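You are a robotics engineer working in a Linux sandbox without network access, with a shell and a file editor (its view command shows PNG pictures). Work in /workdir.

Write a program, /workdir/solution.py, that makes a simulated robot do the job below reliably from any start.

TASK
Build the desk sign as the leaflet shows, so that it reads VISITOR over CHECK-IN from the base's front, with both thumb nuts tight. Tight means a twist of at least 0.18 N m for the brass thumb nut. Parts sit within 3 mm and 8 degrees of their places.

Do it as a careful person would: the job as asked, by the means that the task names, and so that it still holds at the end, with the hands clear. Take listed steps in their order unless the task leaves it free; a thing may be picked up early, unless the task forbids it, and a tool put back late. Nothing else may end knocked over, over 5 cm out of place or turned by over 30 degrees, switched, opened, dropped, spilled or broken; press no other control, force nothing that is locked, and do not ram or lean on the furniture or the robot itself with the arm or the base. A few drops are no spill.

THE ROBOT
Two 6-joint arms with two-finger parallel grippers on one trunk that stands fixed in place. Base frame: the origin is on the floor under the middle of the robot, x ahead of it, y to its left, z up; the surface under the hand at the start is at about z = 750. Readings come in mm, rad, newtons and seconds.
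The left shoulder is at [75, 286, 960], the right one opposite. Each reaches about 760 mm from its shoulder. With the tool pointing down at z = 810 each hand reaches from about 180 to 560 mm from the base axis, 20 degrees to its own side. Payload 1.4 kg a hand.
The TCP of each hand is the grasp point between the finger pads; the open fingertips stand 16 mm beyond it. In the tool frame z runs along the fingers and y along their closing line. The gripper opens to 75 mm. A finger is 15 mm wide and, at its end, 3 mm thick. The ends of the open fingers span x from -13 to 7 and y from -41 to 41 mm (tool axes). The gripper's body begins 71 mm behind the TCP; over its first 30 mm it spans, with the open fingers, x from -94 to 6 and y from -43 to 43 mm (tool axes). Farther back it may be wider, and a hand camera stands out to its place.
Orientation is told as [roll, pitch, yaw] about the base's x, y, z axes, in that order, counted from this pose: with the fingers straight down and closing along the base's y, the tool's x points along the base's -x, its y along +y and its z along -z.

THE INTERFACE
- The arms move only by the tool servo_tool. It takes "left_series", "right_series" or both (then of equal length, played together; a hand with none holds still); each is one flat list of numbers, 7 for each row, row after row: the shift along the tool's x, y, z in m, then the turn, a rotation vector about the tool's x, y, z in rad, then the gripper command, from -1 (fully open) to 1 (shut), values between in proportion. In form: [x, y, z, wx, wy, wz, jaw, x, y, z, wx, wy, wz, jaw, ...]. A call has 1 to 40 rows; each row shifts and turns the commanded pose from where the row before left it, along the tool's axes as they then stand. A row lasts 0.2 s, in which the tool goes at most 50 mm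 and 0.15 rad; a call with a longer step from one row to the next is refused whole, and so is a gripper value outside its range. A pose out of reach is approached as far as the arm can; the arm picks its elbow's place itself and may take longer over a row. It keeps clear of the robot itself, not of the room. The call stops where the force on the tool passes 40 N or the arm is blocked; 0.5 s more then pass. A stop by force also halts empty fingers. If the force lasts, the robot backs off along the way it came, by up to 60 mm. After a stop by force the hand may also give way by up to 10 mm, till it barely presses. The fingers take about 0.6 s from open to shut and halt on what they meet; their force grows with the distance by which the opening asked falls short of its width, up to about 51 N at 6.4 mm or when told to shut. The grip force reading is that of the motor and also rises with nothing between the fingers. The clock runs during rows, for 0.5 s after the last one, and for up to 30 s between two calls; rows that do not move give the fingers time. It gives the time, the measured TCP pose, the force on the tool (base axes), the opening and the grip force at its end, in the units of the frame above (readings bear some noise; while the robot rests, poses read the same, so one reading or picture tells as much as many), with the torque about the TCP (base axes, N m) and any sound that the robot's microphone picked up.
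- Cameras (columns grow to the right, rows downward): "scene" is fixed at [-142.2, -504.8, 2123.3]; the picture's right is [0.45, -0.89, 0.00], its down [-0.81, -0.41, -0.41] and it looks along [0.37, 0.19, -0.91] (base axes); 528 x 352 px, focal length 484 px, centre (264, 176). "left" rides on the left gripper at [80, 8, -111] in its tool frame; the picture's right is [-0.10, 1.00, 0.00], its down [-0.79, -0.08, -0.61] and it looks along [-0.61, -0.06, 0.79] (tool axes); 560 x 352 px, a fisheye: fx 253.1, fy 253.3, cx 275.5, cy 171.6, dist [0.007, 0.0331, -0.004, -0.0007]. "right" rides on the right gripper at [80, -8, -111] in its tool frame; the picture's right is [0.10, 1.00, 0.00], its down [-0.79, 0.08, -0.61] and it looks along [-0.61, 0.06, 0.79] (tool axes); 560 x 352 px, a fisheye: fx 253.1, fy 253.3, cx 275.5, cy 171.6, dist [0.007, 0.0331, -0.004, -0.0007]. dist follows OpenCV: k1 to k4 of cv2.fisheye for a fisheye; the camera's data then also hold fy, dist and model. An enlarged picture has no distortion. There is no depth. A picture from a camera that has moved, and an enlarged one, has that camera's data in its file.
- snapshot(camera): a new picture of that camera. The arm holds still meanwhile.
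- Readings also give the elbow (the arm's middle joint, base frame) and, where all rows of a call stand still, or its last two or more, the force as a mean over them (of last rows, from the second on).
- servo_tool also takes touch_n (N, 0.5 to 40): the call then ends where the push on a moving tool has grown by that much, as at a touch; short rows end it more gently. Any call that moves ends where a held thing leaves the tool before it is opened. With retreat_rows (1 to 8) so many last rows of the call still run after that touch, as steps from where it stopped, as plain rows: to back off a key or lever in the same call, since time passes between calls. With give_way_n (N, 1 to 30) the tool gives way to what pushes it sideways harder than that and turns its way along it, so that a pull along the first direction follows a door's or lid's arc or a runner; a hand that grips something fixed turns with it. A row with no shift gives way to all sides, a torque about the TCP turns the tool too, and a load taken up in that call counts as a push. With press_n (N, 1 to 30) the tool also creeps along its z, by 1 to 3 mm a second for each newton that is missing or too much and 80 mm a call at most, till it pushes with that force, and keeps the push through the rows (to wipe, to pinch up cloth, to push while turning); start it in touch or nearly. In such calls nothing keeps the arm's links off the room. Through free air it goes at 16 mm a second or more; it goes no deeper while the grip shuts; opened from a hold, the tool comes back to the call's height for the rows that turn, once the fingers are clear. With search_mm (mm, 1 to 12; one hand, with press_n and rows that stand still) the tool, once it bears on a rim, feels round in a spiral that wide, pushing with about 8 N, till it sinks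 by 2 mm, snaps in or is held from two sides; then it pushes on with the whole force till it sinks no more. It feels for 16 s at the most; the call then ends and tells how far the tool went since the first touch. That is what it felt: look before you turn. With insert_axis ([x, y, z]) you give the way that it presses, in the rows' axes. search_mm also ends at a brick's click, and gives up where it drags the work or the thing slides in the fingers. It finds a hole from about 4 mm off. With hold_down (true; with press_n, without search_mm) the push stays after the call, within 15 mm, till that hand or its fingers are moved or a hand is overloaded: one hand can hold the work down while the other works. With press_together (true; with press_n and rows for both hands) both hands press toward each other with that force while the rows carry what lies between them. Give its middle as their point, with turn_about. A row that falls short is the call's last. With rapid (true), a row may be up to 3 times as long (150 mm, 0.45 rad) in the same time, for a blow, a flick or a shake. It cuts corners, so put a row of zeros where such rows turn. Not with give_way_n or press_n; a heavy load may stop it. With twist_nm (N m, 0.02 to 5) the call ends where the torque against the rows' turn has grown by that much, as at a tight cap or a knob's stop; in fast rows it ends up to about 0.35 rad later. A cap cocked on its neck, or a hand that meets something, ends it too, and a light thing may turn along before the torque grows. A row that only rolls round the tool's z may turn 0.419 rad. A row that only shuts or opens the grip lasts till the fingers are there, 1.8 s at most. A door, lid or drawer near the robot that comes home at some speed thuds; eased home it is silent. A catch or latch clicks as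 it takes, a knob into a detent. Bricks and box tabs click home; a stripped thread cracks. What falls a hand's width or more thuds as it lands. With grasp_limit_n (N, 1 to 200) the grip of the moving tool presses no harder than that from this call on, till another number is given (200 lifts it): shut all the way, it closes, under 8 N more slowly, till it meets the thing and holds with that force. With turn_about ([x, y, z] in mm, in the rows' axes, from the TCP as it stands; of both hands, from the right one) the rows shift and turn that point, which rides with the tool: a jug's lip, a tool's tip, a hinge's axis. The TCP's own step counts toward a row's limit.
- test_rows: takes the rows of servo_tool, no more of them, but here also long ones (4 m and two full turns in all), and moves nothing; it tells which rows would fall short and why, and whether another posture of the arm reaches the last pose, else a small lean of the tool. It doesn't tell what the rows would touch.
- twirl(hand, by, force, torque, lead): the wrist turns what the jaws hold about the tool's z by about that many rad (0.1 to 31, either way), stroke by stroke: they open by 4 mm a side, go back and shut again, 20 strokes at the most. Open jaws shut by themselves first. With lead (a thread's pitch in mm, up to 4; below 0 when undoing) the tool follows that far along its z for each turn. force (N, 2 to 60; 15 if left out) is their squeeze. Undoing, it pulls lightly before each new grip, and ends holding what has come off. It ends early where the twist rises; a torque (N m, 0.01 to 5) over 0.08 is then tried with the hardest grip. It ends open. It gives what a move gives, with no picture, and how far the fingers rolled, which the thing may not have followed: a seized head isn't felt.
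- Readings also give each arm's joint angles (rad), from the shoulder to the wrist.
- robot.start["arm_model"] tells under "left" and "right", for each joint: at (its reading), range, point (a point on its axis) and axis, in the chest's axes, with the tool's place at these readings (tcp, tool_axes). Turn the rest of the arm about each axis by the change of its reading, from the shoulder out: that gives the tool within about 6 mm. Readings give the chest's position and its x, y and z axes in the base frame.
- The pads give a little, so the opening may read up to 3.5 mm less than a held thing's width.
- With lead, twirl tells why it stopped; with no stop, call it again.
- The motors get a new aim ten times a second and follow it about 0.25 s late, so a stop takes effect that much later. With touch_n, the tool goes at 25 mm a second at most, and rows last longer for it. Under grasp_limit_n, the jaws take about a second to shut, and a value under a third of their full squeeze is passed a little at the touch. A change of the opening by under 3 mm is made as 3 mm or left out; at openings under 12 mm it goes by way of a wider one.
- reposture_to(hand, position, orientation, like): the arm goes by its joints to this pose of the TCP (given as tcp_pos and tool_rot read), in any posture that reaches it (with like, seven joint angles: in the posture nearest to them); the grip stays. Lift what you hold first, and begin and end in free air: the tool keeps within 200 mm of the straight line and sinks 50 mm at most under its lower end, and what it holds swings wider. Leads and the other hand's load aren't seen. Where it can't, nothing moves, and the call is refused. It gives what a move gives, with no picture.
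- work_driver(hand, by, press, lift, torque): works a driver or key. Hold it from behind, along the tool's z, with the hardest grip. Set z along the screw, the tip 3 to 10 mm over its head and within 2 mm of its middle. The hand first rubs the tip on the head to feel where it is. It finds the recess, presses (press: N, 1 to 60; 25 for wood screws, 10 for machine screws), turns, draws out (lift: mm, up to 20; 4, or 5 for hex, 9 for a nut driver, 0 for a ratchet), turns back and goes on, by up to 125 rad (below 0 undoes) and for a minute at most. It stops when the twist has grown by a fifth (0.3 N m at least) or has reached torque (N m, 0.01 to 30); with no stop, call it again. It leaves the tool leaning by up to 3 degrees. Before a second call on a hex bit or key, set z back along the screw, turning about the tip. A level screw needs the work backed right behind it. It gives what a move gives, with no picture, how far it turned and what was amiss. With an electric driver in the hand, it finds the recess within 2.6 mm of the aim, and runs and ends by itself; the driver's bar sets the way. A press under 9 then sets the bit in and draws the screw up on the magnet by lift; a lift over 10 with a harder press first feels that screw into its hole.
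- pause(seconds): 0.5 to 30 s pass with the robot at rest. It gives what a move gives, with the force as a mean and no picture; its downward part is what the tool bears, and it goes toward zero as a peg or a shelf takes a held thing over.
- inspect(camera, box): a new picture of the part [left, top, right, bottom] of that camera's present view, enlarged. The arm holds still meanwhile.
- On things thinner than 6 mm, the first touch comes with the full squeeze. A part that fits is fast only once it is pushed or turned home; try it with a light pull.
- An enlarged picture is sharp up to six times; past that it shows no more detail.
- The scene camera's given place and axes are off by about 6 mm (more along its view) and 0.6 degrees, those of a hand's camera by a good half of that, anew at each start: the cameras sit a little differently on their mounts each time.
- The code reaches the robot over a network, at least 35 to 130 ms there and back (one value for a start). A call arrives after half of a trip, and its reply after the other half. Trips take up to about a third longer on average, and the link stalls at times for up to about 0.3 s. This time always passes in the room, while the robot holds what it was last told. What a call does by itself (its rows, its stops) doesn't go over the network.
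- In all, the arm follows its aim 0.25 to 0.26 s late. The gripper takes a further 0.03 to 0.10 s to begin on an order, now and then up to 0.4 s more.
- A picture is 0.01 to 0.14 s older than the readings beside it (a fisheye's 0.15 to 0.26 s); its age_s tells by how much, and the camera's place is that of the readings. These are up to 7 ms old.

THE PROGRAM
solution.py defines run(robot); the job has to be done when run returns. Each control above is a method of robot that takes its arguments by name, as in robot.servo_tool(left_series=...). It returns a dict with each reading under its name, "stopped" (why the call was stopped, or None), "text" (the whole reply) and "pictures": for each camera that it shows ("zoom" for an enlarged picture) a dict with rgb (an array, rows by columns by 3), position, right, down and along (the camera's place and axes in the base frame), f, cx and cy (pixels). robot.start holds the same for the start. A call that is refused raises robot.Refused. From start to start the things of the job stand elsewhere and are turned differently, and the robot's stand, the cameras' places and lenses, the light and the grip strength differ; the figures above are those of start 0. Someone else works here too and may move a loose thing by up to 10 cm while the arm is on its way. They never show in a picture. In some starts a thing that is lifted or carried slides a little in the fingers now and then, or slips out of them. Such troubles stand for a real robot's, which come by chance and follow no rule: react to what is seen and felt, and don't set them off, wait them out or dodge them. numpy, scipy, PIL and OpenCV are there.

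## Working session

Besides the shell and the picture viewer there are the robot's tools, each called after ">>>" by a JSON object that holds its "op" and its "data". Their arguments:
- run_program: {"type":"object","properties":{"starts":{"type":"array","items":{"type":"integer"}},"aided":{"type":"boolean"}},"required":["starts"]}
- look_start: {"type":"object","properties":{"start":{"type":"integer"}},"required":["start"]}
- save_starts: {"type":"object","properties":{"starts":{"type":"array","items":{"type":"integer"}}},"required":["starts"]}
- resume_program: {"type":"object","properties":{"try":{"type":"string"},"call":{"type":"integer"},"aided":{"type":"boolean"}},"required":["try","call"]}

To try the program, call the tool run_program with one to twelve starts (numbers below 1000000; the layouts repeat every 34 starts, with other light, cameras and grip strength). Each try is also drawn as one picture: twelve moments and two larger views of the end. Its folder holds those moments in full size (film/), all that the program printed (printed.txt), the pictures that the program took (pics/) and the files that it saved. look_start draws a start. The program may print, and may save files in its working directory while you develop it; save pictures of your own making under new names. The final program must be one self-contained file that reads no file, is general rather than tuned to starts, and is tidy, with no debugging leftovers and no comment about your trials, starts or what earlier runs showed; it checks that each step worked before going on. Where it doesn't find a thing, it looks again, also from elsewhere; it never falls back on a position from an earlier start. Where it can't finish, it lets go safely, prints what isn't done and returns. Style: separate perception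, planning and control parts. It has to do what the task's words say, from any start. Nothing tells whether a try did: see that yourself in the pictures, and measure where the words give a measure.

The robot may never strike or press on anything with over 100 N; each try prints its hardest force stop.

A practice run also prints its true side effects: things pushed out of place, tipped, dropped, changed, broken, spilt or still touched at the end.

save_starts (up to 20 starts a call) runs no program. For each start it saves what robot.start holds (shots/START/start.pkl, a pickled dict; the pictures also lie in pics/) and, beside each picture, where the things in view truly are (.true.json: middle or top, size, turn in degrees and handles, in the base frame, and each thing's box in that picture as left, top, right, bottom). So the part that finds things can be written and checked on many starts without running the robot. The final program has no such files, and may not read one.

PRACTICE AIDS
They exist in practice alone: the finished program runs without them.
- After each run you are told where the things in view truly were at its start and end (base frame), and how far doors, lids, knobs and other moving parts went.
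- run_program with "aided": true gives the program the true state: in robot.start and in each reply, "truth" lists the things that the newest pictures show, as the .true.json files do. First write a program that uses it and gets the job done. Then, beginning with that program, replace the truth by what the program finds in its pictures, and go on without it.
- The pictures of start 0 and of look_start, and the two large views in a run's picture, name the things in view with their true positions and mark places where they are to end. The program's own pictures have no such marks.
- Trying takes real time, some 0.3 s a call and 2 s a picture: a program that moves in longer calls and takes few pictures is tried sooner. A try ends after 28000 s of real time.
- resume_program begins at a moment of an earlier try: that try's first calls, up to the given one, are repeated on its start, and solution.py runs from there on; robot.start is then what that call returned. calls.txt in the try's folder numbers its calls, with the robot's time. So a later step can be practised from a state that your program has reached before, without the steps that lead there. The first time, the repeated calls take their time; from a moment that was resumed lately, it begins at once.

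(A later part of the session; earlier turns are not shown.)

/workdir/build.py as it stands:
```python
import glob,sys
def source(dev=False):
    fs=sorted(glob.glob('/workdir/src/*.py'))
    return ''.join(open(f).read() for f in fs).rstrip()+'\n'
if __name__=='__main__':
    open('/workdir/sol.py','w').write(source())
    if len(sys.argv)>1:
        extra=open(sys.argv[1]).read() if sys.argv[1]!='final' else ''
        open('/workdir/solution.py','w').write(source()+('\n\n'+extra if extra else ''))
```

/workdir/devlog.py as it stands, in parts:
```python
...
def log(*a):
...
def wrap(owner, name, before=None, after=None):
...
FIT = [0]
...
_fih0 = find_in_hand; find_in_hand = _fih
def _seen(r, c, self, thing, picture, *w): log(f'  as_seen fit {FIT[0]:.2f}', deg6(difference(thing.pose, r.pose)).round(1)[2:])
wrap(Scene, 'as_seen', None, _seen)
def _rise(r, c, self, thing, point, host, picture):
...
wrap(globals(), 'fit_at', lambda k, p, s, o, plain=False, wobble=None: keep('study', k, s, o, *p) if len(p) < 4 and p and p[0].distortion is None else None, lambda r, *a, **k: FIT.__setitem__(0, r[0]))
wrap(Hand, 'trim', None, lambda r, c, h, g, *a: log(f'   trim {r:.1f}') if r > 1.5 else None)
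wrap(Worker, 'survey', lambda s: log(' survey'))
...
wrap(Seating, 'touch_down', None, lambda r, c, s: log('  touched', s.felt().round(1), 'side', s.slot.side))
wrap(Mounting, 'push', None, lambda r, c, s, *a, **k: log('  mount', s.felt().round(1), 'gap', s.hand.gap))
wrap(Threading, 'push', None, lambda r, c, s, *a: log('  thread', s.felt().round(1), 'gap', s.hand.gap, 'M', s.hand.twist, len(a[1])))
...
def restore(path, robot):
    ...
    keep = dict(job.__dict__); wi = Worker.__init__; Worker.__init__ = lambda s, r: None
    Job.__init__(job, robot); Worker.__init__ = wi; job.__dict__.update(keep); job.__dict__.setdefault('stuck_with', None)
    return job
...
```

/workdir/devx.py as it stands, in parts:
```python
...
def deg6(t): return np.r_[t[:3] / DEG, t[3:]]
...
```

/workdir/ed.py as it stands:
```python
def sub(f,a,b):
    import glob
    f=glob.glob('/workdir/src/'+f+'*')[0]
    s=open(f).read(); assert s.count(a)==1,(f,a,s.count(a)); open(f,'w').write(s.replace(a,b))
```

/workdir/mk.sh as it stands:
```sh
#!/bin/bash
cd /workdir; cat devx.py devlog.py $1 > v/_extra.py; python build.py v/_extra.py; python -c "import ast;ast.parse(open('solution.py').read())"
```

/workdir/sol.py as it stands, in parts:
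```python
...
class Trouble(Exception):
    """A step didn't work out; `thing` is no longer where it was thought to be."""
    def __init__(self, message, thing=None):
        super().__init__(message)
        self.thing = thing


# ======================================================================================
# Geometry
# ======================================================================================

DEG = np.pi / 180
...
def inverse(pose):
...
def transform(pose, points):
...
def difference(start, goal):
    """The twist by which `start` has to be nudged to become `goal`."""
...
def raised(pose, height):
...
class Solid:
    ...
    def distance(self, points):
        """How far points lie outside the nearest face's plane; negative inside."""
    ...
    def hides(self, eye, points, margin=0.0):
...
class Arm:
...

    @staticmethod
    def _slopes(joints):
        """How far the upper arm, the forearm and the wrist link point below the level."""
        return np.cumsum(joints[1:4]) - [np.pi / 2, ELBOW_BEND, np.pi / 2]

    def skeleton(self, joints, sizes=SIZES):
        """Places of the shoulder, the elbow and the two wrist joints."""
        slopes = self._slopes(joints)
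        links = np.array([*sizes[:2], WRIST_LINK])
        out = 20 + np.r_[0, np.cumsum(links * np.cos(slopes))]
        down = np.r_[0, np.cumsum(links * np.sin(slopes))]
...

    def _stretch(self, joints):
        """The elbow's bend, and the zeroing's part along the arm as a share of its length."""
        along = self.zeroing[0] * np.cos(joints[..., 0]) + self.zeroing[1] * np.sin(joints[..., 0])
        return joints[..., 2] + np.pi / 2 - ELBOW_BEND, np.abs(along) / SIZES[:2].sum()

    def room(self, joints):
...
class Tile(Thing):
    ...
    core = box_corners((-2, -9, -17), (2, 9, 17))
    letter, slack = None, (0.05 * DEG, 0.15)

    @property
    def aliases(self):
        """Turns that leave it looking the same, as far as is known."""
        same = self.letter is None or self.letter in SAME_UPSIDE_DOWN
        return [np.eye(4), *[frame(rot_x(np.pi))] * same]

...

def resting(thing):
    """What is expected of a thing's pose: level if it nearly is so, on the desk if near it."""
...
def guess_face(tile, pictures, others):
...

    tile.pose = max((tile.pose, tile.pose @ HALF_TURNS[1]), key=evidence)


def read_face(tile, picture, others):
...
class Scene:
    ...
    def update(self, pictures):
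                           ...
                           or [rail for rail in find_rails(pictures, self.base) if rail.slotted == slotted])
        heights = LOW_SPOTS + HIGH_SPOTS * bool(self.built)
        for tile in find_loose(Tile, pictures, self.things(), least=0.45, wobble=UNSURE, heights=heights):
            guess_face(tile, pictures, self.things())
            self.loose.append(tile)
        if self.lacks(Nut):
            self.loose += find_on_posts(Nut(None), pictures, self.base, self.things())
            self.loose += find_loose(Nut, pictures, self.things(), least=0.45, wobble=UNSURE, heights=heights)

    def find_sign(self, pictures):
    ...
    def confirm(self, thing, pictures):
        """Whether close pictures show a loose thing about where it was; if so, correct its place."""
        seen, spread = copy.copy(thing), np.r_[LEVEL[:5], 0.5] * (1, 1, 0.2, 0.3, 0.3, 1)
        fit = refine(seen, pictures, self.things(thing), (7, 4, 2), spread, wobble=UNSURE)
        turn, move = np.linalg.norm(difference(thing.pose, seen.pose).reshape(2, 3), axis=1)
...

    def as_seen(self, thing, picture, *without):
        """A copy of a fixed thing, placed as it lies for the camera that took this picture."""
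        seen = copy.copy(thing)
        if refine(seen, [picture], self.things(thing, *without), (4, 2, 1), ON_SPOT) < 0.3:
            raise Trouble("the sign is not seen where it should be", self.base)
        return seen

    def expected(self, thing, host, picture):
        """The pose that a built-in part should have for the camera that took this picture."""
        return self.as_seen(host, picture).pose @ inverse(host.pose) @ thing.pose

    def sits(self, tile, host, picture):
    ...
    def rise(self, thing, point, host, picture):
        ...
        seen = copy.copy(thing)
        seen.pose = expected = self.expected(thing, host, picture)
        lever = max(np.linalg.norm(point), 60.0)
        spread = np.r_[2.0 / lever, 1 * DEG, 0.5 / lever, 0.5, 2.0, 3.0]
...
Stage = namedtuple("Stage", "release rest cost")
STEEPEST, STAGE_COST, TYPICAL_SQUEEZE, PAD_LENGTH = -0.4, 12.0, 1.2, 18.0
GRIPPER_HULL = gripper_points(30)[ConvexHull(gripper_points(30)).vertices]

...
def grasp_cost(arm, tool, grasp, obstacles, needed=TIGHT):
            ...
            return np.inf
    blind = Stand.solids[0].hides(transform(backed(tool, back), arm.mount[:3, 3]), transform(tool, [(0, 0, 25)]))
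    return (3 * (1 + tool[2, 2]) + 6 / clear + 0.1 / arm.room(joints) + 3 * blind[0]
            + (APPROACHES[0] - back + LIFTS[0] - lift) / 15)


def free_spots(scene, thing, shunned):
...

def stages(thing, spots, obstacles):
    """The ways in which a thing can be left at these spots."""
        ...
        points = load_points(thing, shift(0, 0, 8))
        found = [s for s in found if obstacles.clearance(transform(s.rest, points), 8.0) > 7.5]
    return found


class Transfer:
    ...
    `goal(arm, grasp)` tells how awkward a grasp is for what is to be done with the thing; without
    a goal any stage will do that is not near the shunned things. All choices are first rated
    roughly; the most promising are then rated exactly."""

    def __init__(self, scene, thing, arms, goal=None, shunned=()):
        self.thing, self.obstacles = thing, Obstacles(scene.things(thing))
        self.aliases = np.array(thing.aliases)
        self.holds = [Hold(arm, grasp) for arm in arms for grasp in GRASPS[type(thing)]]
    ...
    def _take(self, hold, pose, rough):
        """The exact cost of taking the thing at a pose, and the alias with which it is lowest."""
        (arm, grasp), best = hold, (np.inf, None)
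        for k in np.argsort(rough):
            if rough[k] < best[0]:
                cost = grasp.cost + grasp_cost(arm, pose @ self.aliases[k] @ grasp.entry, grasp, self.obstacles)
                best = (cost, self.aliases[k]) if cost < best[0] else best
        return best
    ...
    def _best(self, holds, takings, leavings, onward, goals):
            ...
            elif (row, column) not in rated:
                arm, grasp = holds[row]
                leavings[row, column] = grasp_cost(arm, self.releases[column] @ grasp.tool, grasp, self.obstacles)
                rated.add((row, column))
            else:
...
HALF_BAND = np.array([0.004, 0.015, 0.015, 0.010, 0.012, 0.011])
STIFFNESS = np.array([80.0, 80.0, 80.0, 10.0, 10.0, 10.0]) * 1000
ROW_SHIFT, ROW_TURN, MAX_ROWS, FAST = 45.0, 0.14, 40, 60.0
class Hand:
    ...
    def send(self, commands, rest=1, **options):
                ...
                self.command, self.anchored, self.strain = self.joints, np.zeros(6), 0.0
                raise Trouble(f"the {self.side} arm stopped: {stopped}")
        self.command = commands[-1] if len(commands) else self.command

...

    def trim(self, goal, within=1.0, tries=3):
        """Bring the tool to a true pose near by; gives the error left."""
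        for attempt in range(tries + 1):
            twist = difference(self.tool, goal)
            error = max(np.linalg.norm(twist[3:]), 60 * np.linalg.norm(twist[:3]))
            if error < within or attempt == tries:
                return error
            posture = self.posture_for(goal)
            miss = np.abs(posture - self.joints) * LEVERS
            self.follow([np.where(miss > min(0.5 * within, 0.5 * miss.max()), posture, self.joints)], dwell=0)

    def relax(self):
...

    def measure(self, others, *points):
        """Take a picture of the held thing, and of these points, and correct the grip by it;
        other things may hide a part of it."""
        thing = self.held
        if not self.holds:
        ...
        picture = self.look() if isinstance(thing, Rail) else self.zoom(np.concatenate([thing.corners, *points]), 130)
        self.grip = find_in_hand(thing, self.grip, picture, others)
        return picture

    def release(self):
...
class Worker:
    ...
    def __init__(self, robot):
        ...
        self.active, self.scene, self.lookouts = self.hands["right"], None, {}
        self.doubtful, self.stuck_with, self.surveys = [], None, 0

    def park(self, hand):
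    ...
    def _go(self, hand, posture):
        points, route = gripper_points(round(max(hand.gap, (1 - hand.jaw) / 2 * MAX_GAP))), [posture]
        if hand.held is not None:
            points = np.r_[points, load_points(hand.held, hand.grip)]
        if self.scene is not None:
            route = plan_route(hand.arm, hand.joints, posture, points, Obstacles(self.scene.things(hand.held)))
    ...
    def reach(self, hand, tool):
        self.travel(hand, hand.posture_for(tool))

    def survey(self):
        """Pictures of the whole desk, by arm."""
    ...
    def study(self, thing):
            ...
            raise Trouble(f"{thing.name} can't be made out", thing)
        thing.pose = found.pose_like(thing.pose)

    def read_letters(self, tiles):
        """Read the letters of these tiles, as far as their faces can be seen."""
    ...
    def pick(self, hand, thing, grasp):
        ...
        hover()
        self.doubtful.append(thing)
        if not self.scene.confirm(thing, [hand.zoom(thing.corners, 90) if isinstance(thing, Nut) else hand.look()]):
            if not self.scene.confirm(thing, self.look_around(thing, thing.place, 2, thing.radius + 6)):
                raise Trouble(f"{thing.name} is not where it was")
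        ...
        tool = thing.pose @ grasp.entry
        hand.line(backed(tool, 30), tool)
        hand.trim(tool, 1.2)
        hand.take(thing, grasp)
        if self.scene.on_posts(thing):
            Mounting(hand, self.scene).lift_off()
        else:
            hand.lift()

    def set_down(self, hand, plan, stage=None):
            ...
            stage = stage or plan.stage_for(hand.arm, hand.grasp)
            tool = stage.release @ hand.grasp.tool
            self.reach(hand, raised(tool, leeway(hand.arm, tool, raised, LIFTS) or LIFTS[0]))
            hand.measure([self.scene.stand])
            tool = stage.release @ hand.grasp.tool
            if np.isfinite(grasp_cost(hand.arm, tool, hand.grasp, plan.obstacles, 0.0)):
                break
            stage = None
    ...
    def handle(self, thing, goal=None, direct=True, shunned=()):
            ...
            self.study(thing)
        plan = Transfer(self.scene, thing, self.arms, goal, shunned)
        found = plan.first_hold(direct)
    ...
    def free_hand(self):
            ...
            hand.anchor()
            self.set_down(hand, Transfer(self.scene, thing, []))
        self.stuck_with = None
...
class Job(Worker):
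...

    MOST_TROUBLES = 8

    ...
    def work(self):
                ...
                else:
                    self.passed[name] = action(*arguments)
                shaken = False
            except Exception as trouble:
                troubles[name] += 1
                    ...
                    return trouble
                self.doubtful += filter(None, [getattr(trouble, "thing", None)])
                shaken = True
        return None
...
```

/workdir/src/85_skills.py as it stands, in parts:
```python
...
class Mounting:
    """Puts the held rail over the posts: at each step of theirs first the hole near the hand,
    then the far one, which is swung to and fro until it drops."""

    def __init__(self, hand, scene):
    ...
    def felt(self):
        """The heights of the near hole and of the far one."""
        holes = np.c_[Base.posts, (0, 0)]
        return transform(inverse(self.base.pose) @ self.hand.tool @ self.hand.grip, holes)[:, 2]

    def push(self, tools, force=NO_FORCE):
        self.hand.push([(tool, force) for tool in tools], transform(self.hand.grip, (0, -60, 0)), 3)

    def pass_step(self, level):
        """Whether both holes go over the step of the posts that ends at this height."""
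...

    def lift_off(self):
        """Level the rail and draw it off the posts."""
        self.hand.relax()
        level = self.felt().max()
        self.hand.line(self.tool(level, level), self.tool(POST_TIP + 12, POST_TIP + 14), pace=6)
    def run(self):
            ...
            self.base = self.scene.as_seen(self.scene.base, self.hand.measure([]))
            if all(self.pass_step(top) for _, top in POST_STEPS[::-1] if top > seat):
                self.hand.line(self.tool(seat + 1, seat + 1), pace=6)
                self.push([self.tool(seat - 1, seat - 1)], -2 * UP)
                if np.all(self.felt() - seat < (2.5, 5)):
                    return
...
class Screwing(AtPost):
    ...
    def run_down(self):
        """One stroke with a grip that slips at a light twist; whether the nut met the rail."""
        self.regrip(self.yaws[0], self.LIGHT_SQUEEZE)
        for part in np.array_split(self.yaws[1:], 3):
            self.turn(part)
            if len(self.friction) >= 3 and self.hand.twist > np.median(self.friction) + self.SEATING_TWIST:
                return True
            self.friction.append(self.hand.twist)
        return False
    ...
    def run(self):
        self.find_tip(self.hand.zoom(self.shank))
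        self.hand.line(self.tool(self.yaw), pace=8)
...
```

```bash
cd /workdir && cp -r src src_old7 && python - <<'EOF'
from ed import sub
# head
sub('00', '''        self.thing = thing
''', '''        self.thing = thing


class Bump(Trouble):
    """An arm has met something, which may have moved."""
''')
# arm
sub('20', '''    def _stretch(self, joints):
        """The elbow's bend, and the zeroing's part along the arm as a share of its length."""
        along = self.zeroing[0] * np.cos(joints[..., 0]) + self.zeroing[1] * np.sin(joints[..., 0])
        return joints[..., 2] + np.pi / 2 - ELBOW_BEND, np.abs(along) / SIZES[:2].sum()
''', '''    @staticmethod
    def bend(joints):
        """How far the elbow is from straight."""
        return joints[..., 2] + np.pi / 2 - ELBOW_BEND

    def _stretch(self, joints):
        """The elbow's bend, and the zeroing's part along the arm as a share of its length."""
        along = self.zeroing[0] * np.cos(joints[..., 0]) + self.zeroing[1] * np.sin(joints[..., 0])
        return self.bend(joints), np.abs(along) / SIZES[:2].sum()
''')
# shapes
sub('30', '''    letter, slack = None, (0.05 * DEG, 0.15)
''', '''    letter, stood, slack = None, False, (0.05 * DEG, 0.15)
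''')
sub('30', '''        """Turns that leave it looking the same, as far as is known."""
        same = self.letter is None or self.letter in SAME_UPSIDE_DOWN
''', '''        """Turns that leave it looking the same, as far as is known. One that was found standing
        keeps its upper end."""
        same = not self.stood and (self.letter is None or self.letter in SAME_UPSIDE_DOWN)
''')
sub('55', '''    tile.pose = max((tile.pose, tile.pose @ HALF_TURNS[1]), key=evidence)
''', '''    tile.pose = max((tile.pose, tile.pose @ HALF_TURNS[1]), key=evidence)
    tile.stood = tile.pose[2, 2] > 0.95
''')
sub('50', '''def resting(thing):''', '''def grounded(thing):
    """A thing's pose, moved onto the desk if it seems to lie in it or just over it."""
    lift = thing.corners[:, 2].min() - DESK
    return raised(thing.pose, -lift) if lift < 2 else thing.pose


def resting(thing):''')
# scene
sub('60', '''        heights = LOW_SPOTS + HIGH_SPOTS * bool(self.built)
        for tile in find_loose(Tile, pictures, self.things(), least=0.45, wobble=UNSURE, heights=heights):
            guess_face(tile, pictures, self.things())
            self.loose.append(tile)
        if self.lacks(Nut):
            self.loose += find_on_posts(Nut(None), pictures, self.base, self.things())
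            self.loose += find_loose(Nut, pictures, self.things(), least=0.45, wobble=UNSURE, heights=heights)
''', '''        for tile in self._find_new(Tile, pictures):
            guess_face(tile, pictures, self.things())
            self.loose.append(tile)
        if self.lacks(Nut):
            self.loose += find_on_posts(Nut(None), pictures, self.base, self.things())
            self.loose += self._find_new(Nut, pictures)

    def _find_new(self, kind, pictures):
        """The tiles, or the nuts, that lie on the desk or on the sign and aren't known yet."""
        def is_borne(thing):
            return (thing.corners[:, 2].min() < DESK + 35
                    or any(part.distance(thing.place) < thing.radius for part in [self.base, *self.built]))

        heights = LOW_SPOTS + HIGH_SPOTS * bool(self.built)
        found = find_loose(kind, pictures, self.things(), least=0.45, wobble=UNSURE, heights=heights)
        for thing in found:
            thing.pose = grounded(thing)
        return list(filter(is_borne, found))
''')
sub('60', '''        seen, spread = copy.copy(thing), np.r_[LEVEL[:5], 0.5] * (1, 1, 0.2, 0.3, 0.3, 1)
''', '''        yaw_shows = np.hypot(*thing.pose[:2, 2]) if isinstance(thing, Nut) else 1.0
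        seen, spread = copy.copy(thing), np.r_[1e-5, 1e-5, 1e-5 + 6 * DEG * yaw_shows, 9.0, 9.0, 0.5]
''')
sub('60', '''    def as_seen(self, thing, picture, *without):
        """A copy of a fixed thing, placed as it lies for the camera that took this picture."""
        seen = copy.copy(thing)
        if refine(seen, [picture], self.things(thing, *without), (4, 2, 1), ON_SPOT) < 0.3:
            raise Trouble("the sign is not seen where it should be", self.base)
        return seen

    def expected(self, thing, host, picture):
        """The pose that a built-in part should have for the camera that took this picture."""
        return self.as_seen(host, picture).pose @ inverse(host.pose) @ thing.pose
''', '''    def expected(self, thing, host, picture, suspect=None):
        """The pose that a part of the sign should have for the camera that took this picture. The
        host tells it; if too little of that shows, the base or a rail other than the suspect one."""
        guides = [part for part in [*self.built[::-1], self.base] if isinstance(part, (Base, Rail))]
        for guide in dict.fromkeys(part for part in [host, *guides] if part is not suspect):
            seen = copy.copy(guide)
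            if refine(seen, [picture], self.things(guide), (4, 2, 1), ON_SPOT) > 0.3:
                return seen.pose @ inverse(guide.pose) @ thing.pose
        raise Trouble("the sign is not seen where it should be", self.base)

    def as_seen(self, host, picture):
        """A copy of the base or of a built-in rail, placed as it lies for that camera."""
        seen = copy.copy(host)
        seen.pose = self.expected(host, host, picture)
        return seen
''')
sub('60', '''        seen.pose = expected = self.expected(thing, host, picture)
''', '''        seen.pose = expected = self.expected(thing, host, picture, suspect=thing)
''')
# grasps
sub('75', '''    blind = Stand.solids[0].hides(transform(backed(tool, back), arm.mount[:3, 3]), transform(tool, [(0, 0, 25)]))
    return (3 * (1 + tool[2, 2]) + 6 / clear + 0.1 / arm.room(joints) + 3 * blind[0]
            + (APPROACHES[0] - back + LIFTS[0] - lift) / 15)
''', '''    blind = Stand.solids[0].hides(transform(backed(tool, back), arm.mount[:3, 3]), transform(tool, [(0, 0, 25)]))
    bend = arm.bend(arm.rough_joints(np.array([tool, backed(tool, back), raised(tool, lift)]))).min()
    return (3 * (1 + tool[2, 2]) + 6 / clear + 0.1 / arm.room(joints) + 3 * blind[0] + 0.25 / bend**2
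            + (APPROACHES[0] - back + LIFTS[0] - lift) / 15)
''')
sub('75', '''def stages(thing, spots, obstacles):''', '''def faces_a_camera(pose):
    """Whether a hand's camera can get in front of the letter of a tile with this pose."""
    x, y, _ = transform(pose, (-130, 0, 0))
    return pose[2, 0] < 0.5 and x > 150 and np.hypot(x - 60, abs(y) - 300) < 470


def stages(thing, spots, obstacles):''')
sub('75', '''        found = [s for s in found if obstacles.clearance(transform(s.rest, points), 8.0) > 7.5]
''', '''        found = [s for s in found if obstacles.clearance(transform(s.rest, points), 8.0) > 7.5]
    if isinstance(thing, Tile) and thing.letter is None:
        found = [s._replace(cost=s.cost + 15 * (not faces_a_camera(s.rest))) for s in found]
''')
sub('75', '''    a goal any stage will do that is not near the shunned things. All choices are first rated
    roughly; the most promising are then rated exactly."""

    def __init__(self, scene, thing, arms, goal=None, shunned=()):
        self.thing, self.obstacles = thing, Obstacles(scene.things(thing))
''', '''    a goal any stage will do that is not near the shunned things. What was tried before is avoided.
    All choices are first rated roughly; the most promising are then rated exactly."""

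    def __init__(self, scene, thing, arms, tried, goal=None, shunned=()):
        self.thing, self.obstacles, self.tried = thing, Obstacles(scene.things(thing)), tried
''')
sub('75', '''    @staticmethod
    def _leavings(''', '''    def _exact(self, hold, tool, earlier):
        """The exact cost of having the tool at a pose, where it may have been on earlier tries."""
        repeats = sum(np.all(np.linalg.norm(difference(tool, other).reshape(2, 3), axis=1) < (25 * DEG, 20))
                      for other in earlier)
        return grasp_cost(hold.arm, tool, hold.grasp, self.obstacles) + REPEAT_COST * repeats

    @staticmethod
    def _leavings(''')
sub('75', '''        (arm, grasp), best = hold, (np.inf, None)
        for k in np.argsort(rough):
            if rough[k] < best[0]:
                cost = grasp.cost + grasp_cost(arm, pose @ self.aliases[k] @ grasp.entry, grasp, self.obstacles)
''', '''        best = np.inf, None
        for k in np.argsort(rough):
            if rough[k] < best[0]:
                tool = pose @ self.aliases[k] @ hold.grasp.entry
                cost = hold.grasp.cost + self._exact(hold, tool, self.tried.takings)
''')
sub('75', '''                arm, grasp = holds[row]
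                leavings[row, column] = grasp_cost(arm, self.releases[column] @ grasp.tool, grasp, self.obstacles)
''', '''                tool = self.releases[column] @ holds[row].grasp.tool
                leavings[row, column] = self._exact(holds[row], tool, self.tried.leavings)
''')
sub('75', '''STEEPEST, STAGE_COST, TYPICAL_SQUEEZE, PAD_LENGTH = -0.4, 12.0, 1.2, 18.0
''', '''Tried = namedtuple("Tried", "takings leavings")
STEEPEST, STAGE_COST, REPEAT_COST, TYPICAL_SQUEEZE, PAD_LENGTH = -0.4, 12.0, 5.0, 1.2, 18.0
''')
# hand
sub('80', '''                raise Trouble(f"the {self.side} arm stopped: {stopped}")
''', '''                bumped = any(word in str(stopped) for word in ("force", "blocked"))
                raise (Bump if bumped else Trouble)(f"the {self.side} arm stopped: {stopped}")
''')
sub('80', '''    def trim(self, goal, within=1.0, tries=3):
        """Bring the tool to a true pose near by; gives the error left."""
        for attempt in range(tries + 1):
            twist = difference(self.tool, goal)
            error = max(np.linalg.norm(twist[3:]), 60 * np.linalg.norm(twist[:3]))
            if error < within or attempt == tries:
                return error
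            posture = self.posture_for(goal)
            miss = np.abs(posture - self.joints) * LEVERS
            self.follow([np.where(miss > min(0.5 * within, 0.5 * miss.max()), posture, self.joints)], dwell=0)
''', '''    def trim(self, goal, within=1.0, tries=5):
        """Bring the tool to a true pose near by; gives the error left. Small steps scatter, so a
        little more error will do after each try."""
        for attempt in range(tries + 1):
            twist = difference(self.tool, goal)
            error = max(np.linalg.norm(twist[3:]), 60 * np.linalg.norm(twist[:3]))
            if error < within * (1 + 0.3 * attempt) or attempt == tries:
                return error
            step = self.posture_for(goal) - self.joints
            miss = np.abs(step) * LEVERS
            self.follow([self.joints + TRIM_GAIN * step * (miss > 0.5 * min(within, miss.max()))], dwell=0)
''')
sub('80', '''STIFFNESS =''', '''TRIM_GAIN = np.array([1.0, 1.0, 0.7, 0.75, 1.0, 1.0])
STIFFNESS =''')
sub('80', '''    def measure(self, others, *points):
        """Take a picture of the held thing, and of these points, and correct the grip by it;
        other things may hide a part of it."""
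''', '''    def find_held(self, others, *points):
        """A picture of the held thing and of these points, and the grip that it shows; other
        things may hide a part of it."""
''')
sub('80', '''        self.grip = find_in_hand(thing, self.grip, picture, others)
        return picture
''', '''        return picture, find_in_hand(thing, self.grip, picture, others)

    def measure(self, others, *points):
        """Correct the grip by such a picture; gives the picture."""
        picture, self.grip = self.find_held(others, *points)
        return picture
''')
# worker
sub('90', '''        self.doubtful, self.stuck_with, self.surveys = [], None, 0
''', '''        self.doubtful, self.stuck_with, self.surveys, self.tried = [], None, 0, Tried([], [])
''')
sub('90', '''        points, route = gripper_points(round(max(hand.gap, (1 - hand.jaw) / 2 * MAX_GAP))), [posture]
        if hand.held is not None:
            points = np.r_[points, load_points(hand.held, hand.grip)]
''', '''        gaps = {hand.gap, (1 - hand.jaw) / 2 * MAX_GAP} if hand.held is None else {hand.gap}
        points, route = np.concatenate([gripper_points(gap) for gap in set(map(round, gaps))]), [posture]
        if hand.held is not None:
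            points = np.r_[points, load_points(hand.held, hand.grip)]
''')
sub('90', '''        self.travel(hand, hand.posture_for(tool))
''', '''        self.travel(hand, hand.posture_for(tool))
        hand.trim(tool, 5.0, 2)
''')
sub('90', '''        thing.pose = found.pose_like(thing.pose)
''', '''        thing.pose = found.pose_like(thing.pose)
        thing.pose = grounded(thing)
''')
sub('90', '''        hover()
        self.doubtful.append(thing)
''', '''        self.tried.takings.append(thing.pose @ grasp.entry)
        hover()
        self.doubtful.append(thing)
''')
sub('90', '''        hand.line(backed(tool, 30), tool)
        hand.trim(tool, 1.2)
        hand.take(thing, grasp)
        if self.scene.on_posts(thing):
            Mounting(hand, self.scene).lift_off()
        else:
            hand.lift()
''', '''        hand.line(backed(tool, 30))
        hand.trim(backed(tool, 30), 3.0, 2)
        hand.line(tool)
        if hand.trim(tool, 1.2) > 6:
            raise Trouble(f"the fingers don't get around {thing.name}")
        hand.take(thing, grasp)
        if self.scene.on_posts(thing):
            return Mounting(hand, self.scene).lift_off()
        hand.lift()
        try:
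            hand.find_held(self.scene.things(thing))
        except Trouble:
            if hand.holds:
                hand.line(tool, pace=6)
                hand.release()
            raise
''')
sub('90', '''            if np.isfinite(grasp_cost(hand.arm, tool, hand.grasp, plan.obstacles, 0.0)):
''', '''            if np.isfinite(grasp_cost(hand.arm, raised(tool, 3), hand.grasp, plan.obstacles, 0.0)):
''')
sub('90', '''            tool = stage.release @ hand.grasp.tool
            self.reach(hand, raised(''', '''            tool = stage.release @ hand.grasp.tool
            self.tried.leavings.append(tool)
            self.reach(hand, raised(''')
sub('90', "Transfer(self.scene, thing, self.arms, goal, shunned)", "Transfer(self.scene, thing, self.arms, self.tried, goal, shunned)")
sub('90', "Transfer(self.scene, thing, [])", "Transfer(self.scene, thing, [], self.tried)")
# job
sub('95', "MOST_TROUBLES = 8", "MOST_TROUBLES = 10")
sub('95', '''                    self.passed[name] = action(*arguments)
''', '''                    self.passed[name] = action(*arguments)
                    self.tried = Tried([], [])
''')
sub('95', '''                self.doubtful += filter(None, [getattr(trouble, "thing", None)])
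''', '''                bumped = isinstance(trouble, Bump) and self.scene and self.scene.base
                self.doubtful += filter(None, [getattr(trouble, "thing", None), bumped])
''')
# skills
sub('85', '''    """Puts the held rail over the posts: at each step of theirs first the hole near the hand,
    then the far one, which is swung to and fro until it drops."""
''', '''    """Puts the held rail over the posts: at each step of theirs first the hole near the hand,
    then the far one."""
''')
sub('85', '''        """The heights of the near hole and of the far one."""
        holes = np.c_[Base.posts, (0, 0)]
        return transform(inverse(self.base.pose) @ self.hand.tool @ self.hand.grip, holes)[:, 2]
''', '''        """The places of the near hole and of the far one, from the feet of their posts."""
        holes = np.c_[Base.posts, (0, 0)]
        return transform(inverse(self.base.pose) @ self.hand.tool @ self.hand.grip, holes) - holes
''')
sub('85', '''        self.hand.push([(tool, force) for tool in tools], transform(self.hand.grip, (0, -60, 0)), 3)
''', '''        self.hand.push([(tool, self.base.pose[:3, :3] @ force) for tool in tools],
                       transform(self.hand.grip, (0, -60, 0)), 3)
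''')
s=open('src/85_skills.py').read()
a=s.index('    def pass_step(self, level):'); b=s.index('    def lift_off(self):')
s=s[:a]+'''    def near_drops(self, level):
        """Whether the near hole goes over the step that ends at this height. The rail slopes, so
        that the step's rim dips into the hole and guides it while the rail is drawn along."""
        slope = 24 if level == POST_TIP else 13
        for aside in (0, 1.2, -1.2, 2.4, -2.4):
            def tool(height, along):
                return self.tool(level + height, level + height + slope, (aside, along))

            self.hand.line(tool(4, -1.5), pace=8)
            self.hand.trim(tool(4, -1.5))
            self.push([tool(-5, -1.5)])
            for along, force in ((1.0, (0, 2.5, -1)), (-1.0, (0, -2.5, -1))):
                if self.felt()[0, 2] > level - 2.5:
                    self.push([tool(-5, along)], force)
            if self.felt()[0, 2] < level - 2.5:
                return True
            self.hand.relax()
        return False

    def far_drops(self, level):
        """Whether the far hole goes over that step too, as it is swung to and fro."""
        self.push([self.tool(level - 6, level + 7), self.tool(level - 6, level - 9)])
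        for width in (8, 13):
            self.push([self.tool(level - 6, level - 9, swing=swing) for swing in (width, -width, 0)])
            if self.felt()[1, 2] < level - 4:
                return abs(self.felt()[1, 0]) < 10
        return False

'''+s[b:]
open('src/85_skills.py','w').write(s)
sub('85', "level = self.felt().max()", "level = self.felt()[:, 2].max()")
sub('85', "if all(self.pass_step(top) for _, top in POST_STEPS[::-1] if top > seat):", "if all(self.near_drops(top) and self.far_drops(top) for _, top in POST_STEPS[::-1] if top > seat):")
sub('85', "np.all(self.felt() - seat < (2.5, 5))", "np.all(self.felt()[:, 2] - seat < (5, 6))")
sub('85', '''        """One stroke with a grip that slips at a light twist; whether the nut met the rail."""
''', '''        """One stroke with a grip that slips at a light twist; whether the nut met the rail. Then
        the twist grows, or the fingers roll off the nut's middle."""
''')
sub('85', '''            if len(self.friction) >= 3 and self.hand.twist > np.median(self.friction) + self.SEATING_TWIST:
                return True
''', '''            grown = self.friction and self.hand.twist > np.median(self.friction) + self.SEATING_TWIST
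            aside = np.linalg.norm(difference(self.tool(self.yaw), self.hand.tool)[3:5])
            if len(self.friction) >= 3 and (grown or aside > 3.5):
                return True
''')
sub('85', "self.find_tip(self.hand.zoom(self.shank))", "self.find_tip(self.hand.look())")
# devlog
s=open('devlog.py').read()
s=s.replace('''def _seen(r, c, self, thing, picture, *w): log(f'  as_seen fit {FIT[0]:.2f}', deg6(difference(thing.pose, r.pose)).round(1)[2:])
wrap(Scene, 'as_seen', None, _seen)''','''NREF = [0]
wrap(globals(), 'refine', lambda *a, **k: NREF.__setitem__(0, NREF[0] + 1))
def _seen(r, c, self, thing, host, picture, **w): log(f'  as_seen fit {FIT[0]:.2f} guide {NREF[0]-c}', deg6(difference(thing.pose, r)).round(1)[2:])
wrap(Scene, 'expected', lambda *a, **k: NREF[0], _seen)''')
s=s.replace("log('  mount', s.felt().round(1),","log('  mount', s.felt().ravel().round(1),")
s=s.replace("job.__dict__.setdefault('stuck_with', None)","job.__dict__.setdefault('stuck_with', None); job.__dict__.setdefault('tried', Tried([], []))")
s=s.replace("lambda r, c, h, g, *a: log(f'   trim {r:.1f}') if r > 1.5 else None","lambda r, c, h, g, *a: log(f'   trim {r:.1f}', a) if r > max(1.5, a[0] if a else 0) else None")
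open('devlog.py','w').write(s)
EOF
grep -n "def difference" -A6 src/10*; grep -n "class _P" -B2 -A14 devx.py; ls runs/034_start51/job*.pkl runs/034_start35/job*pkl | tr '\n' ' ' | sed 's/runs.034_start//g; s/.pkl//g'; for s in 35 46 49 51 55 43 53 54; do grep -H "STEP put_rail" runs/034_start$s/log.txt; done
```

```text
63:def difference(start, goal):
64-    """The twist by which `start` has to be nudged to become `goal`."""
65-    return np.r_[rotation_vector(goal[:3, :3] @ start[:3, :3].T), goal[:3, 3] - start[:3, 3]]
66-
67-
68-def raised(pose, height):
69-    return shift(0, 0, height) @ pose
28-    r = h.reading; s = h.side
29-    return f"t={r['t']:.1f} stop={r['stopped']} F={np.array(r[s+'_wrist_force'])} M={np.array(r[s+'_moment'])} gap={r[s+'_finger_gap']} gf={r[s+'_grasp_force']} lag={(h.command-h.joints)*1000}"
30:class _P(pickle.Pickler):
31-    def persistent_id(self, o):
32-        return o.__name__ if isinstance(o, type) and globals().get(o.__name__) is o and o.__module__ == __name__ else None
33-_U.persistent_load = lambda self, n: globals()[n]
34-def dump(o, path):
35-    with open(path, 'wb') as f: _P(f).dump(o)
36-def load(path): return _U(open(path, 'rb')).load()
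37-def _arm_state(self, d):
38-    self.__dict__.update(d)
39-    if 'footing' not in d and len(self.errors) == 35:
40-        e = self.errors.copy(); old = shift(*self.foot) @ twist_frame(e[6:12]) @ shift(*-self.foot)
41-        self.assume(e); self.footing = old; self.zeroing = np.zeros(3); self.carry(np.eye(4))
42-Arm.__setstate__ = _arm_state
35/job0046 35/job0104 35/job0139 35/job0179 35/job0218 35/job0254 35/job0275 35/job0297 35/job0316 35/job0325 35/job0375 35/job0378 35/job0429 35/job0475 35/job0478 35/job0509 35/job0539 35/job0552 35/job0604 35/job0625 35/job0663 35/job0684 35/job0706 35/job0719 35/job0729 35/job0799 35/job0838 35/job0846 35/job0881 35/job0908 35/job1005 35/job1049 35/job1051 35/job1100 35/job1102 35/job1151 35/job1153 35/job1202 51/job0046 51/job0113 51/job0149 51/job0189 51/job0239 51/job0263 51/job0302 51/job0344 51/job0368 51/job0377 51/job0426 51/job0460 51/job0481 51/job0520 51/job0540 51/job0562 51/job0597 51/job0638 51/job0646 51/job0688 51/job0713 51/job0803 51/job0837 51/job0839 51/job0888 51/job0890 51/job0939 51/job0941 51/job0990 51/job0992 51/job1041 51/job1043 51/job1092 51/job1094 51/job1143 51/job1145 51/job1194 runs/034_start35/log.txt:  670.4 #325 STEP put_rail True
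runs/034_start35/log.txt:  882.7 #429 STEP put_rail True
runs/034_start35/log.txt: 1013.5 #478 STEP put_rail True
runs/034_start35/log.txt: 1825.5 #846 STEP put_rail False
runs/034_start46/log.txt:  852.4 #407 STEP put_rail True
runs/034_start46/log.txt: 1545.7 #750 STEP put_rail False
runs/034_start46/log.txt: 1650.4 #809 STEP put_rail False
runs/034_start49/log.txt:  874.6 #397 STEP put_rail True
runs/034_start49/log.txt: 1460.8 #672 STEP put_rail False
runs/034_start49/log.txt: 1634.4 #766 STEP put_rail False
runs/034_start51/log.txt:  801.8 #377 STEP put_rail True
runs/034_start51/log.txt: 1354.6 #646 STEP put_rail False
runs/034_start55/log.txt:  781.5 #378 STEP put_rail True
runs/034_start55/log.txt: 1348.8 #649 STEP put_rail False
runs/034_start43/log.txt: 1602.6 #750 STEP put_rail True
runs/034_start43/log.txt: 2058.7 #973 STEP put_rail False
runs/034_start53/log.txt:  748.6 #364 STEP put_rail True
runs/034_start53/log.txt: 1371.2 #662 STEP put_rail False
runs/034_start54/log.txt:  792.8 #373 STEP put_rail True
runs/034_start54/log.txt: 1369.2 #652 STEP put_rail False
```

```bash
cd /workdir && cat > e11.py <<'EOF'
RESUME = {35: '/workdir/runs/034_start35/job0325.pkl', 51: '/workdir/runs/034_start51/job0646.pkl', 49: '/workdir/runs/034_start49/job0672.pkl', 46: '/workdir/runs/034_start46/job0750.pkl'}
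REPS, GO_ON = 3, {51}
class Enough(BaseException): pass
def run(robot):
    _run = Mounting.run
    def rep(s):
        for k in range(REPS):
            log('MOUNT', k); _run(s); log('MOUNTED')
            if k < REPS - 1: s.lift_off()
        if start_number() not in GO_ON: raise Enough()
    Mounting.run = rep
    job = begin(robot, RESUME[start_number()])
    try: print(job.work())
    except Enough: pass
EOF
./mk.sh e11.py
```

```text
(no output)
```

>>> {"op": "resume_program", "data": {"try": "034_start35", "call": 325}}

```text
start 35: the program ran to its end; ended at 795 s after 57 calls; force stops 0; side effects: sg rail is still touched; picture: runs/038_start35/film.png
truly, at the start (base frame, mm): slotted rail middle [566.0, -200.0, 771.0], turned -90.0 degrees; top rail middle [504.0, -200.0, 769.0], turned -90.0 degrees; letter c tile middle [317.0, 134.0, 774.0], turned 112.0 degrees; letter h tile middle [449.0, -500.0, 779.0], turned -90.0 degrees; letter e tile middle [592.0, 69.0, 774.0], turned -85.0 degrees; letter c tile middle [289.0, -284.0, 774.0], turned -141.0 degrees; letter k tile middle [661.0, -454.0, 774.0], turned -179.0 degrees; dash tile middle [276.0, 36.0, 774.0], turned 118.0 degrees; letter i tile middle [450.0, 100.0, 779.0], turned -90.0 degrees; letter n tile middle [278.0, -498.0, 774.0], turned -106.0 degrees; letter v tile middle [401.0, 201.0, 764.0], turned 180.0 degrees; letter i tile middle [524.0, -552.0, 779.0], turned -90.0 degrees; letter s tile middle [525.0, 152.0, 779.0], turned -90.0 degrees; letter i tile middle [273.0, -642.0, 774.0], turned -148.0 degrees; letter t tile middle [363.0, 254.0, 774.0], turned -98.0 degrees; letter o tile middle [606.0, -459.0, 774.0], turned 64.0 degrees
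truly, at the end (base frame, mm): slotted rail middle [410.0, -199.0, 823.0], turned -90.0 degrees; top rail middle [504.0, -200.0, 769.0], turned -90.0 degrees; letter c tile middle [409.0, -183.0, 789.0], turned -90.0 degrees; letter h tile middle [409.0, -115.0, 789.0], turned -90.0 degrees; letter e tile middle [409.0, -149.0, 789.0], turned -90.0 degrees; letter c tile middle [410.0, -81.0, 789.0], turned -91.0 degrees; letter k tile middle [409.0, -217.0, 789.0], turned -90.0 degrees; dash tile middle [410.0, -251.0, 789.0], turned -90.0 degrees; letter i tile middle [409.0, -285.0, 789.0], turned -91.0 degrees; letter n tile middle [409.0, -319.0, 789.0], turned -89.0 degrees; letter v tile middle [402.0, 203.0, 764.0], turned 179.0 degrees; letter i tile middle [525.0, -552.0, 779.0], turned -90.0 degrees; letter s tile middle [527.0, 152.0, 779.0], turned -90.0 degrees; letter i tile middle [273.0, -642.0, 774.0], turned -148.0 degrees; letter t tile middle [363.0, 254.0, 774.0], turned -98.0 degrees; letter o tile middle [606.0, -459.0, 774.0], turned 64.0 degrees
```

>>> {"op": "resume_program", "data": {"try": "034_start51", "call": 646}}

```text
start 51: the program ran to its end; ended at 2329 s after 400 calls; force stops 0; side effects: none; picture: runs/039_start51/film.png
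truly, at the start (base frame, mm): slotted rail middle [516.0, -155.0, 771.0], turned -90.0 degrees; top rail middle [454.0, -155.0, 769.0], turned -90.0 degrees; letter c tile middle [342.0, 279.0, 774.0], turned 128.0 degrees; letter h tile middle [396.0, -459.0, 779.0], turned -92.0 degrees; letter e tile middle [616.0, 206.0, 774.0], turned -140.0 degrees; letter c tile middle [358.0, -629.0, 774.0], turned 0.0 degrees; letter k tile middle [528.0, -366.0, 774.0], turned -92.0 degrees; dash tile middle [327.0, 327.0, 774.0], turned 125.0 degrees; letter i tile middle [400.0, 150.0, 779.0], turned -90.0 degrees; letter n tile middle [254.0, -611.0, 774.0], turned 69.0 degrees; letter v tile middle [210.0, -71.0, 774.0], turned 105.0 degrees; letter i tile middle [470.0, -513.0, 779.0], turned -92.0 degrees; letter s tile middle [475.0, 202.0, 779.0], turned -90.0 degrees; letter i tile middle [216.0, -548.0, 774.0], turned -149.0 degrees; letter t tile middle [400.0, 98.0, 779.0], turned -90.0 degrees; letter o tile middle [564.0, -498.0, 774.0], turned 7.0 degrees
truly, at the end (base frame, mm): slotted rail middle [359.0, -149.0, 821.0], turned -90.0 degrees; top rail middle [359.0, -148.0, 875.0], turned -90.0 degrees; letter c tile middle [359.0, -30.0, 789.0], turned -91.0 degrees; letter h tile middle [359.0, -64.0, 789.0], turned -90.0 degrees; letter e tile middle [359.0, -98.0, 789.0], turned -90.0 degrees; letter c tile middle [359.0, -132.0, 789.0], turned -90.0 degrees; letter k tile middle [359.0, -166.0, 789.0], turned -90.0 degrees; dash tile middle [359.0, -200.0, 789.0], turned -90.0 degrees; letter i tile middle [359.0, -234.0, 789.0], turned -91.0 degrees; letter v tile middle [359.0, -46.0, 845.0], turned -89.0 degrees; letter i tile middle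 [358.0, -80.0, 845.0], turned -90.0 degrees; letter s tile middle [359.0, -115.0, 845.0], turned -91.0 degrees; letter i tile middle [358.0, -148.0, 845.0], turned -91.0 degrees; letter t tile middle [358.0, -182.0, 845.0], turned -91.0 degrees; letter o tile middle [358.0, -216.0, 845.0], turned -90.0 degrees; letter r tile middle [358.0, -250.0, 845.0], turned -91.0 degrees
None
```

```bash
cd /workdir; cut -c1-130 runs/038_start35/log.txt; echo; cut -c1-150 runs/039_start51/log.txt | grep -v "  turn"
```

```text
  671.5 #325 STEP put_rail True
  671.5 #325  pick right Rail@[ 565 -200  764] [ 565.4 -200.2  764.1] z[0. 0. 1.] yaw-0 w28 z[ 0.  0. -1.] tip[   0. -115.   -6.] 
  678.3 #328   confirm Rail@[ 566 -199  764] fit 0.95 [ 0.   0.   0.1  0.4  1.5 -0.1] OK 1
  685.7 #333   in hand fit 0.83 (tool axes) [ 0.2  0.1 -0.4  1.7  0.7  1. ]
  685.7 #333   held gap 27.5
  690.2 #334 MOUNT 0
  691.6 #336   in hand fit 0.76 (tool axes) [ 0.1  0.  -0.3  1.6  0.5  1. ]
  691.6 #336   as_seen fit 0.78 guide 1 [0.1 0.1 2.2 0.8]
  696.7 #338   mount [  0.1  -1.4 138.3   0.4  -2.3 161.7] gap 27.5
  699.5 #339   mount [ -0.3  -0.2 137.8   1.3  -0.2 135. ] gap 27.5
  702.5 #340   mount [  0.4   0.6 137.3   0.6   0.5 134.3] gap 27.5
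  707.7 #343   mount [ -0.3  -1.9 117.8  -1.7  -2.  127.5] gap 27.5
  709.7 #344   mount [ -0.3   0.6 114.8  -3.5   0.4 126.3] gap 27.5
  712.7 #345   mount [ -0.6  -0.5 114.5  -0.2  -0.5 111.4] gap 27.5
  715.7 #346   mount [ -0.7  -0.4 114.    0.1  -0.4 110.2] gap 27.5
  719.8 #348   mount [-0.9 -0.2 62.6 -0.7 -0.2 63.6] gap 27.5
  719.8 #348 MOUNTED
  725.6 #350 MOUNT 1
  728.0 #352   in hand fit 0.82 (tool axes) [ 0.   0.2  0.   0.2 -0.1  0.1]
  728.0 #352   as_seen fit 0.74 guide 1 [0.1 0.4 1.9 0.7]
  734.1 #355   mount [  1.8  -0.9 137.7   1.4  -1.8 161.7] gap 27.5
  737.1 #356   mount [  1.4   0.5 136.7   0.8   0.5 134.9] gap 27.5
  740.3 #357   mount [  1.3   1.2 137.4   2.4   1.2 134.9] gap 27.5
  745.4 #360   mount [ -0.8  -1.6 114.8  -2.   -1.9 127.5] gap 27.5
  748.0 #361   mount [ -0.6  -0.6 113.7  -1.2  -0.6 111.1] gap 27.5
  751.0 #362   mount [ -0.4  -0.4 114.4  -0.5  -0.4 110.2] gap 27.5
  755.6 #364   mount [-0.8 -0.7 63.7 -1.  -0.7 62. ] gap 27.5
  755.6 #364 MOUNTED
  761.4 #366 MOUNT 2
  763.7 #368   in hand fit 0.84 (tool axes) [-0.1 -0.5  0.  -0.  -0.  -1. ]
  763.7 #368   as_seen fit 0.72 guide 1 [0.1 0.1 2.1 0.3]
  773.6 #373    trim 1.8 ()
  775.6 #374   mount [ -1.4  -1.9 139.4   2.5  -2.8 162. ] gap 27.5
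  778.6 #375   mount [ -1.    0.7 137.5  -1.7   0.6 134.2] gap 27.5
  781.6 #376   mount [ -1.2  -0.6 138.2   2.5  -0.6 135.1] gap 27.5
  785.1 #378   mount [ -0.9  -1.5 114.   -0.4  -1.8 128.4] gap 27.5
  787.7 #379   mount [ -0.5  -0.6 114.3  -2.8  -0.7 116.9] gap 27.5
  790.7 #380   mount [ -0.4  -0.8 114.2  -1.   -0.8 110.5] gap 27.5
  795.2 #382   mount [-0.7 -0.8 64.1 -0.  -0.8 63. ] gap 27.5
  795.2 #382 MOUNTED

 1355.5 #646 STEP put_rail False
 1355.5 #646  pick right Rail@[ 453 -156  764] [ 453.3 -155.9  763.7] z[ 0. -0.  1.] yaw-0 w28 z[ 0.  0. -1.] tip[   0. -115.   -6.] c0.0
 1362.4 #648   confirm Rail@[ 455 -156  764] fit 0.98 [ 0.   0.  -0.1  1.3  0.3 -0. ] OK 1
 1374.5 #656   in hand fit 0.95 (tool axes) [ 0.1 -0.3 -0.1 -0.7  0.4 -0.4]
 1374.5 #656   held gap 27.4
 1378.8 #657 MOUNT 0
 1380.2 #659   in hand fit 0.72 (tool axes) [ 0.1 -0.1 -0.  -0.5  0.2 -0.3]
 1380.2 #659   as_seen fit 0.83 guide 1 [0.1 0.6 1.9 0. ]
 1388.4 #663   mount [ -0.3  -1.8 138.9   0.2  -2.7 162.2] gap 27.2
 1391.2 #664   mount [  0.3  -1.6 137.5   0.7  -1.6 135.7] gap 27.2
 1394.2 #665   mount [ -1.   -1.5 137.5   0.7  -1.5 134.4] gap 27.2
 1397.7 #667   mount [ -0.3  -0.8 119.6   1.4  -0.8 120.2] gap 27.2
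 1397.7 #667 MOUNTED
 1401.4 #669 MOUNT 1
 1403.4 #671   in hand fit 0.81 (tool axes) [ 0.  -0.   0.1  0.1 -0.2 -0.2]
 1403.4 #671   as_seen fit 0.79 guide 1 [0.4 0.1 3.  0.2]
 1409.6 #674   mount [ -0.2  -2.  139.3  -0.6  -3.  163. ] gap 27.2
 1412.4 #675   mount [  0.   -1.2 139.1   2.5  -1.3 140.4] gap 27.2
 1415.3 #676   mount [  0.4  -1.1 139.1   2.9  -1.1 139.8] gap 27.2
 1418.7 #677   mount [ -1.2  -1.1 136.    0.3  -1.1 132.3] gap 27.2
 1422.2 #679   mount [ -0.9  -0.6 120.   -0.1  -0.6 118.2] gap 27.2
 1422.2 #679 MOUNTED
 1425.8 #681 MOUNT 2
 1427.8 #683   in hand fit 0.71 (tool axes) [ 0.  -0.4  0.1 -0.  -0.1 -0.2]
 1427.8 #683   as_seen fit 0.82 guide 1 [ 0.7 -0.8  2.3  0.2]
 1432.2 #685   mount [  0.5  -2.  138.9  -0.3  -3.  162.8] gap 27.2
 1435.2 #686   mount [  0.6  -0.2 137.3   3.3  -0.2 135.6] gap 27.2
 1438.4 #687   mount [  0.2  -0.6 137.4   1.6  -0.7 133.4] gap 27.2
 1442.1 #689   mount [  0.5  -0.2 119.2   1.1  -0.2 118.7] gap 27.2
 1442.1 #689 MOUNTED
 1449.7 #694   as_seen fit 0.91 guide 1 [ 0.2 -1.6  0.9 -0.5]
 1449.7 #694   rise Rail@[ 359 -151  869] 0.6 fit 0.91
 1453.1 #696   as_seen fit 0.85 guide 1 [ 0.1  1.   1.4 -0.5]
 1453.1 #696   rise Rail@[ 359 -151  869] 0.3 fit 0.88
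 1453.1 #696 STEP start_nut (0.0, -152.0)
 1465.6 #702   study Nut@[ 393 -388  769] [ 393.  -388.5  770.8] z[-0. -0.  1.] yaw-11 -> [ 393.1 -387.6  769.3] z[ 0. -0.  1.] yaw-11 fit 0.80
 1465.6 #702  pick right Nut@[ 393 -388  769] [ 393.1 -387.6  769.3] z[ 0. -0.  1.] yaw49 w25 z[ 0.  0. -1.] tip[ 0.  0. -4.] c0.0
 1473.1 #705   confirm Nut@[ 393 -389  770] fit 0.76 [ 0.  -0.   0.  -0.2 -1.3  0.5] OK 1
 1481.3 #711   in hand fit 0.80 (tool axes) [ 0.  -0.7  0.  -1.   0.3 -1.6]
 1481.3 #711   held gap 24.4
 1487.5 #714   in hand fit 0.71 (tool axes) [ 0.  -0.4 -0.  -0.8  0.3 -1.9]
 1487.5 #714   as_seen fit 0.94 guide 1 [-0.  -0.1  0.2 -0.7]
 1491.8 #716   thread [ 0.7 -0.  -5.3] gap 24.4 M -0.04 1
 1493.1 #717   thread [ 0.5 -0.1 -6.5] gap 24.4 M 0.03 1
 1502.7 #719   thread [ 2.   1.1 -7.4] gap 24.4 M 0.07 29
 1507.2 #722 STEP tighten_nut (0.0, -152.0)
 1514.8 #724   as_seen fit 0.80 guide 1 [ 0.1 -0.2  1.6 -0.3]
 1559.4 #739  tighten [0.07 0.12 0.12 0.06]
 1648.8 #789  tight False
 1694.5 #802  tighten [0.07 0.12 0.12 0.06 0.08 0.09 0.1  0.09]
 1783.6 #852  tight False
 1906.7 #889  tighten [0.07 0.12 0.12 0.06 0.08 0.09 0.1  0.09 0.13 0.09 0.08 0.09 0.09 0.07 0.06 0.07 0.09 0.08 0.06 0.08]
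 1922.9 #899  tight True
 1931.8 #904   as_seen fit 0.95 guide 1 [-0.2  1.5  0.8 -0.2]
 1931.8 #904   rise Nut@[ 359 -303  888] 0.0 fit 0.84
 1931.8 #904 STEP start_nut (0.0, 152.0)
 1947.5 #910   study Nut@[404  49 758] [403.6  50.7 757.9] z[0. 0. 1.] yaw15 -> [404.1  49.2 758. ] z[0. 0. 1.] yaw15 fit 0.76
 1947.5 #910  pick right Nut@[404  49 758] [404.1  49.2 758. ] z[ 0. -0.  1.] yaw90 w25 z[ 0.17  0.   -0.98] tip[ 1.  0. -4.] c0.0
 1959.1 #912   confirm Nut@[405  49 758] fit 0.83 [ 0.   0.   0.   0.4 -0.1  0.1] OK 1
 1968.1 #918   in hand fit 0.80 (tool axes) [ 0.1  0.5 -0.  -1.9  0.4 -1.2]
 1968.1 #918   held gap 24.8
 1976.2 #921   in hand fit 0.79 (tool axes) [ 0.1  0.3 -0.  -2.   0.4 -1.2]
 1976.2 #921   as_seen fit 0.69 guide 1 [-0.1 -0.1  0.1 -0.1]
 1985.7 #926   thread [1.4 0.5 1.8] gap 24.8 M -0.05 1
 1987.7 #927   thread [1.4 0.3 1.3] gap 24.8 M -0.06 1
 1998.7 #929   thread [-0.2  1.1 -6.5] gap 24.8 M 0.09 28
 2002.4 #932 STEP tighten_nut (0.0, 152.0)
 2009.9 #934   as_seen fit 0.65 guide 1 [ 0.1  0.   1.5 -0.6]
 2255.6 #1005  tighten [0.1  0.09 0.09 0.1  0.1  0.07 0.09 0.07 0.1  0.06 0.1  0.08 0.08 0.14 0.09 0.07 0.06 0.11 0.08 0.09 0.07 0.09 0.06 0.07 0.07 0
 2321.9 #1041  tight True
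 2328.6 #1046   as_seen fit 0.79 guide 1 [-0.4  1.6  0.7 -1. ]
 2328.6 #1046   rise Nut@[359   1 887] 0.7 fit 0.70
```

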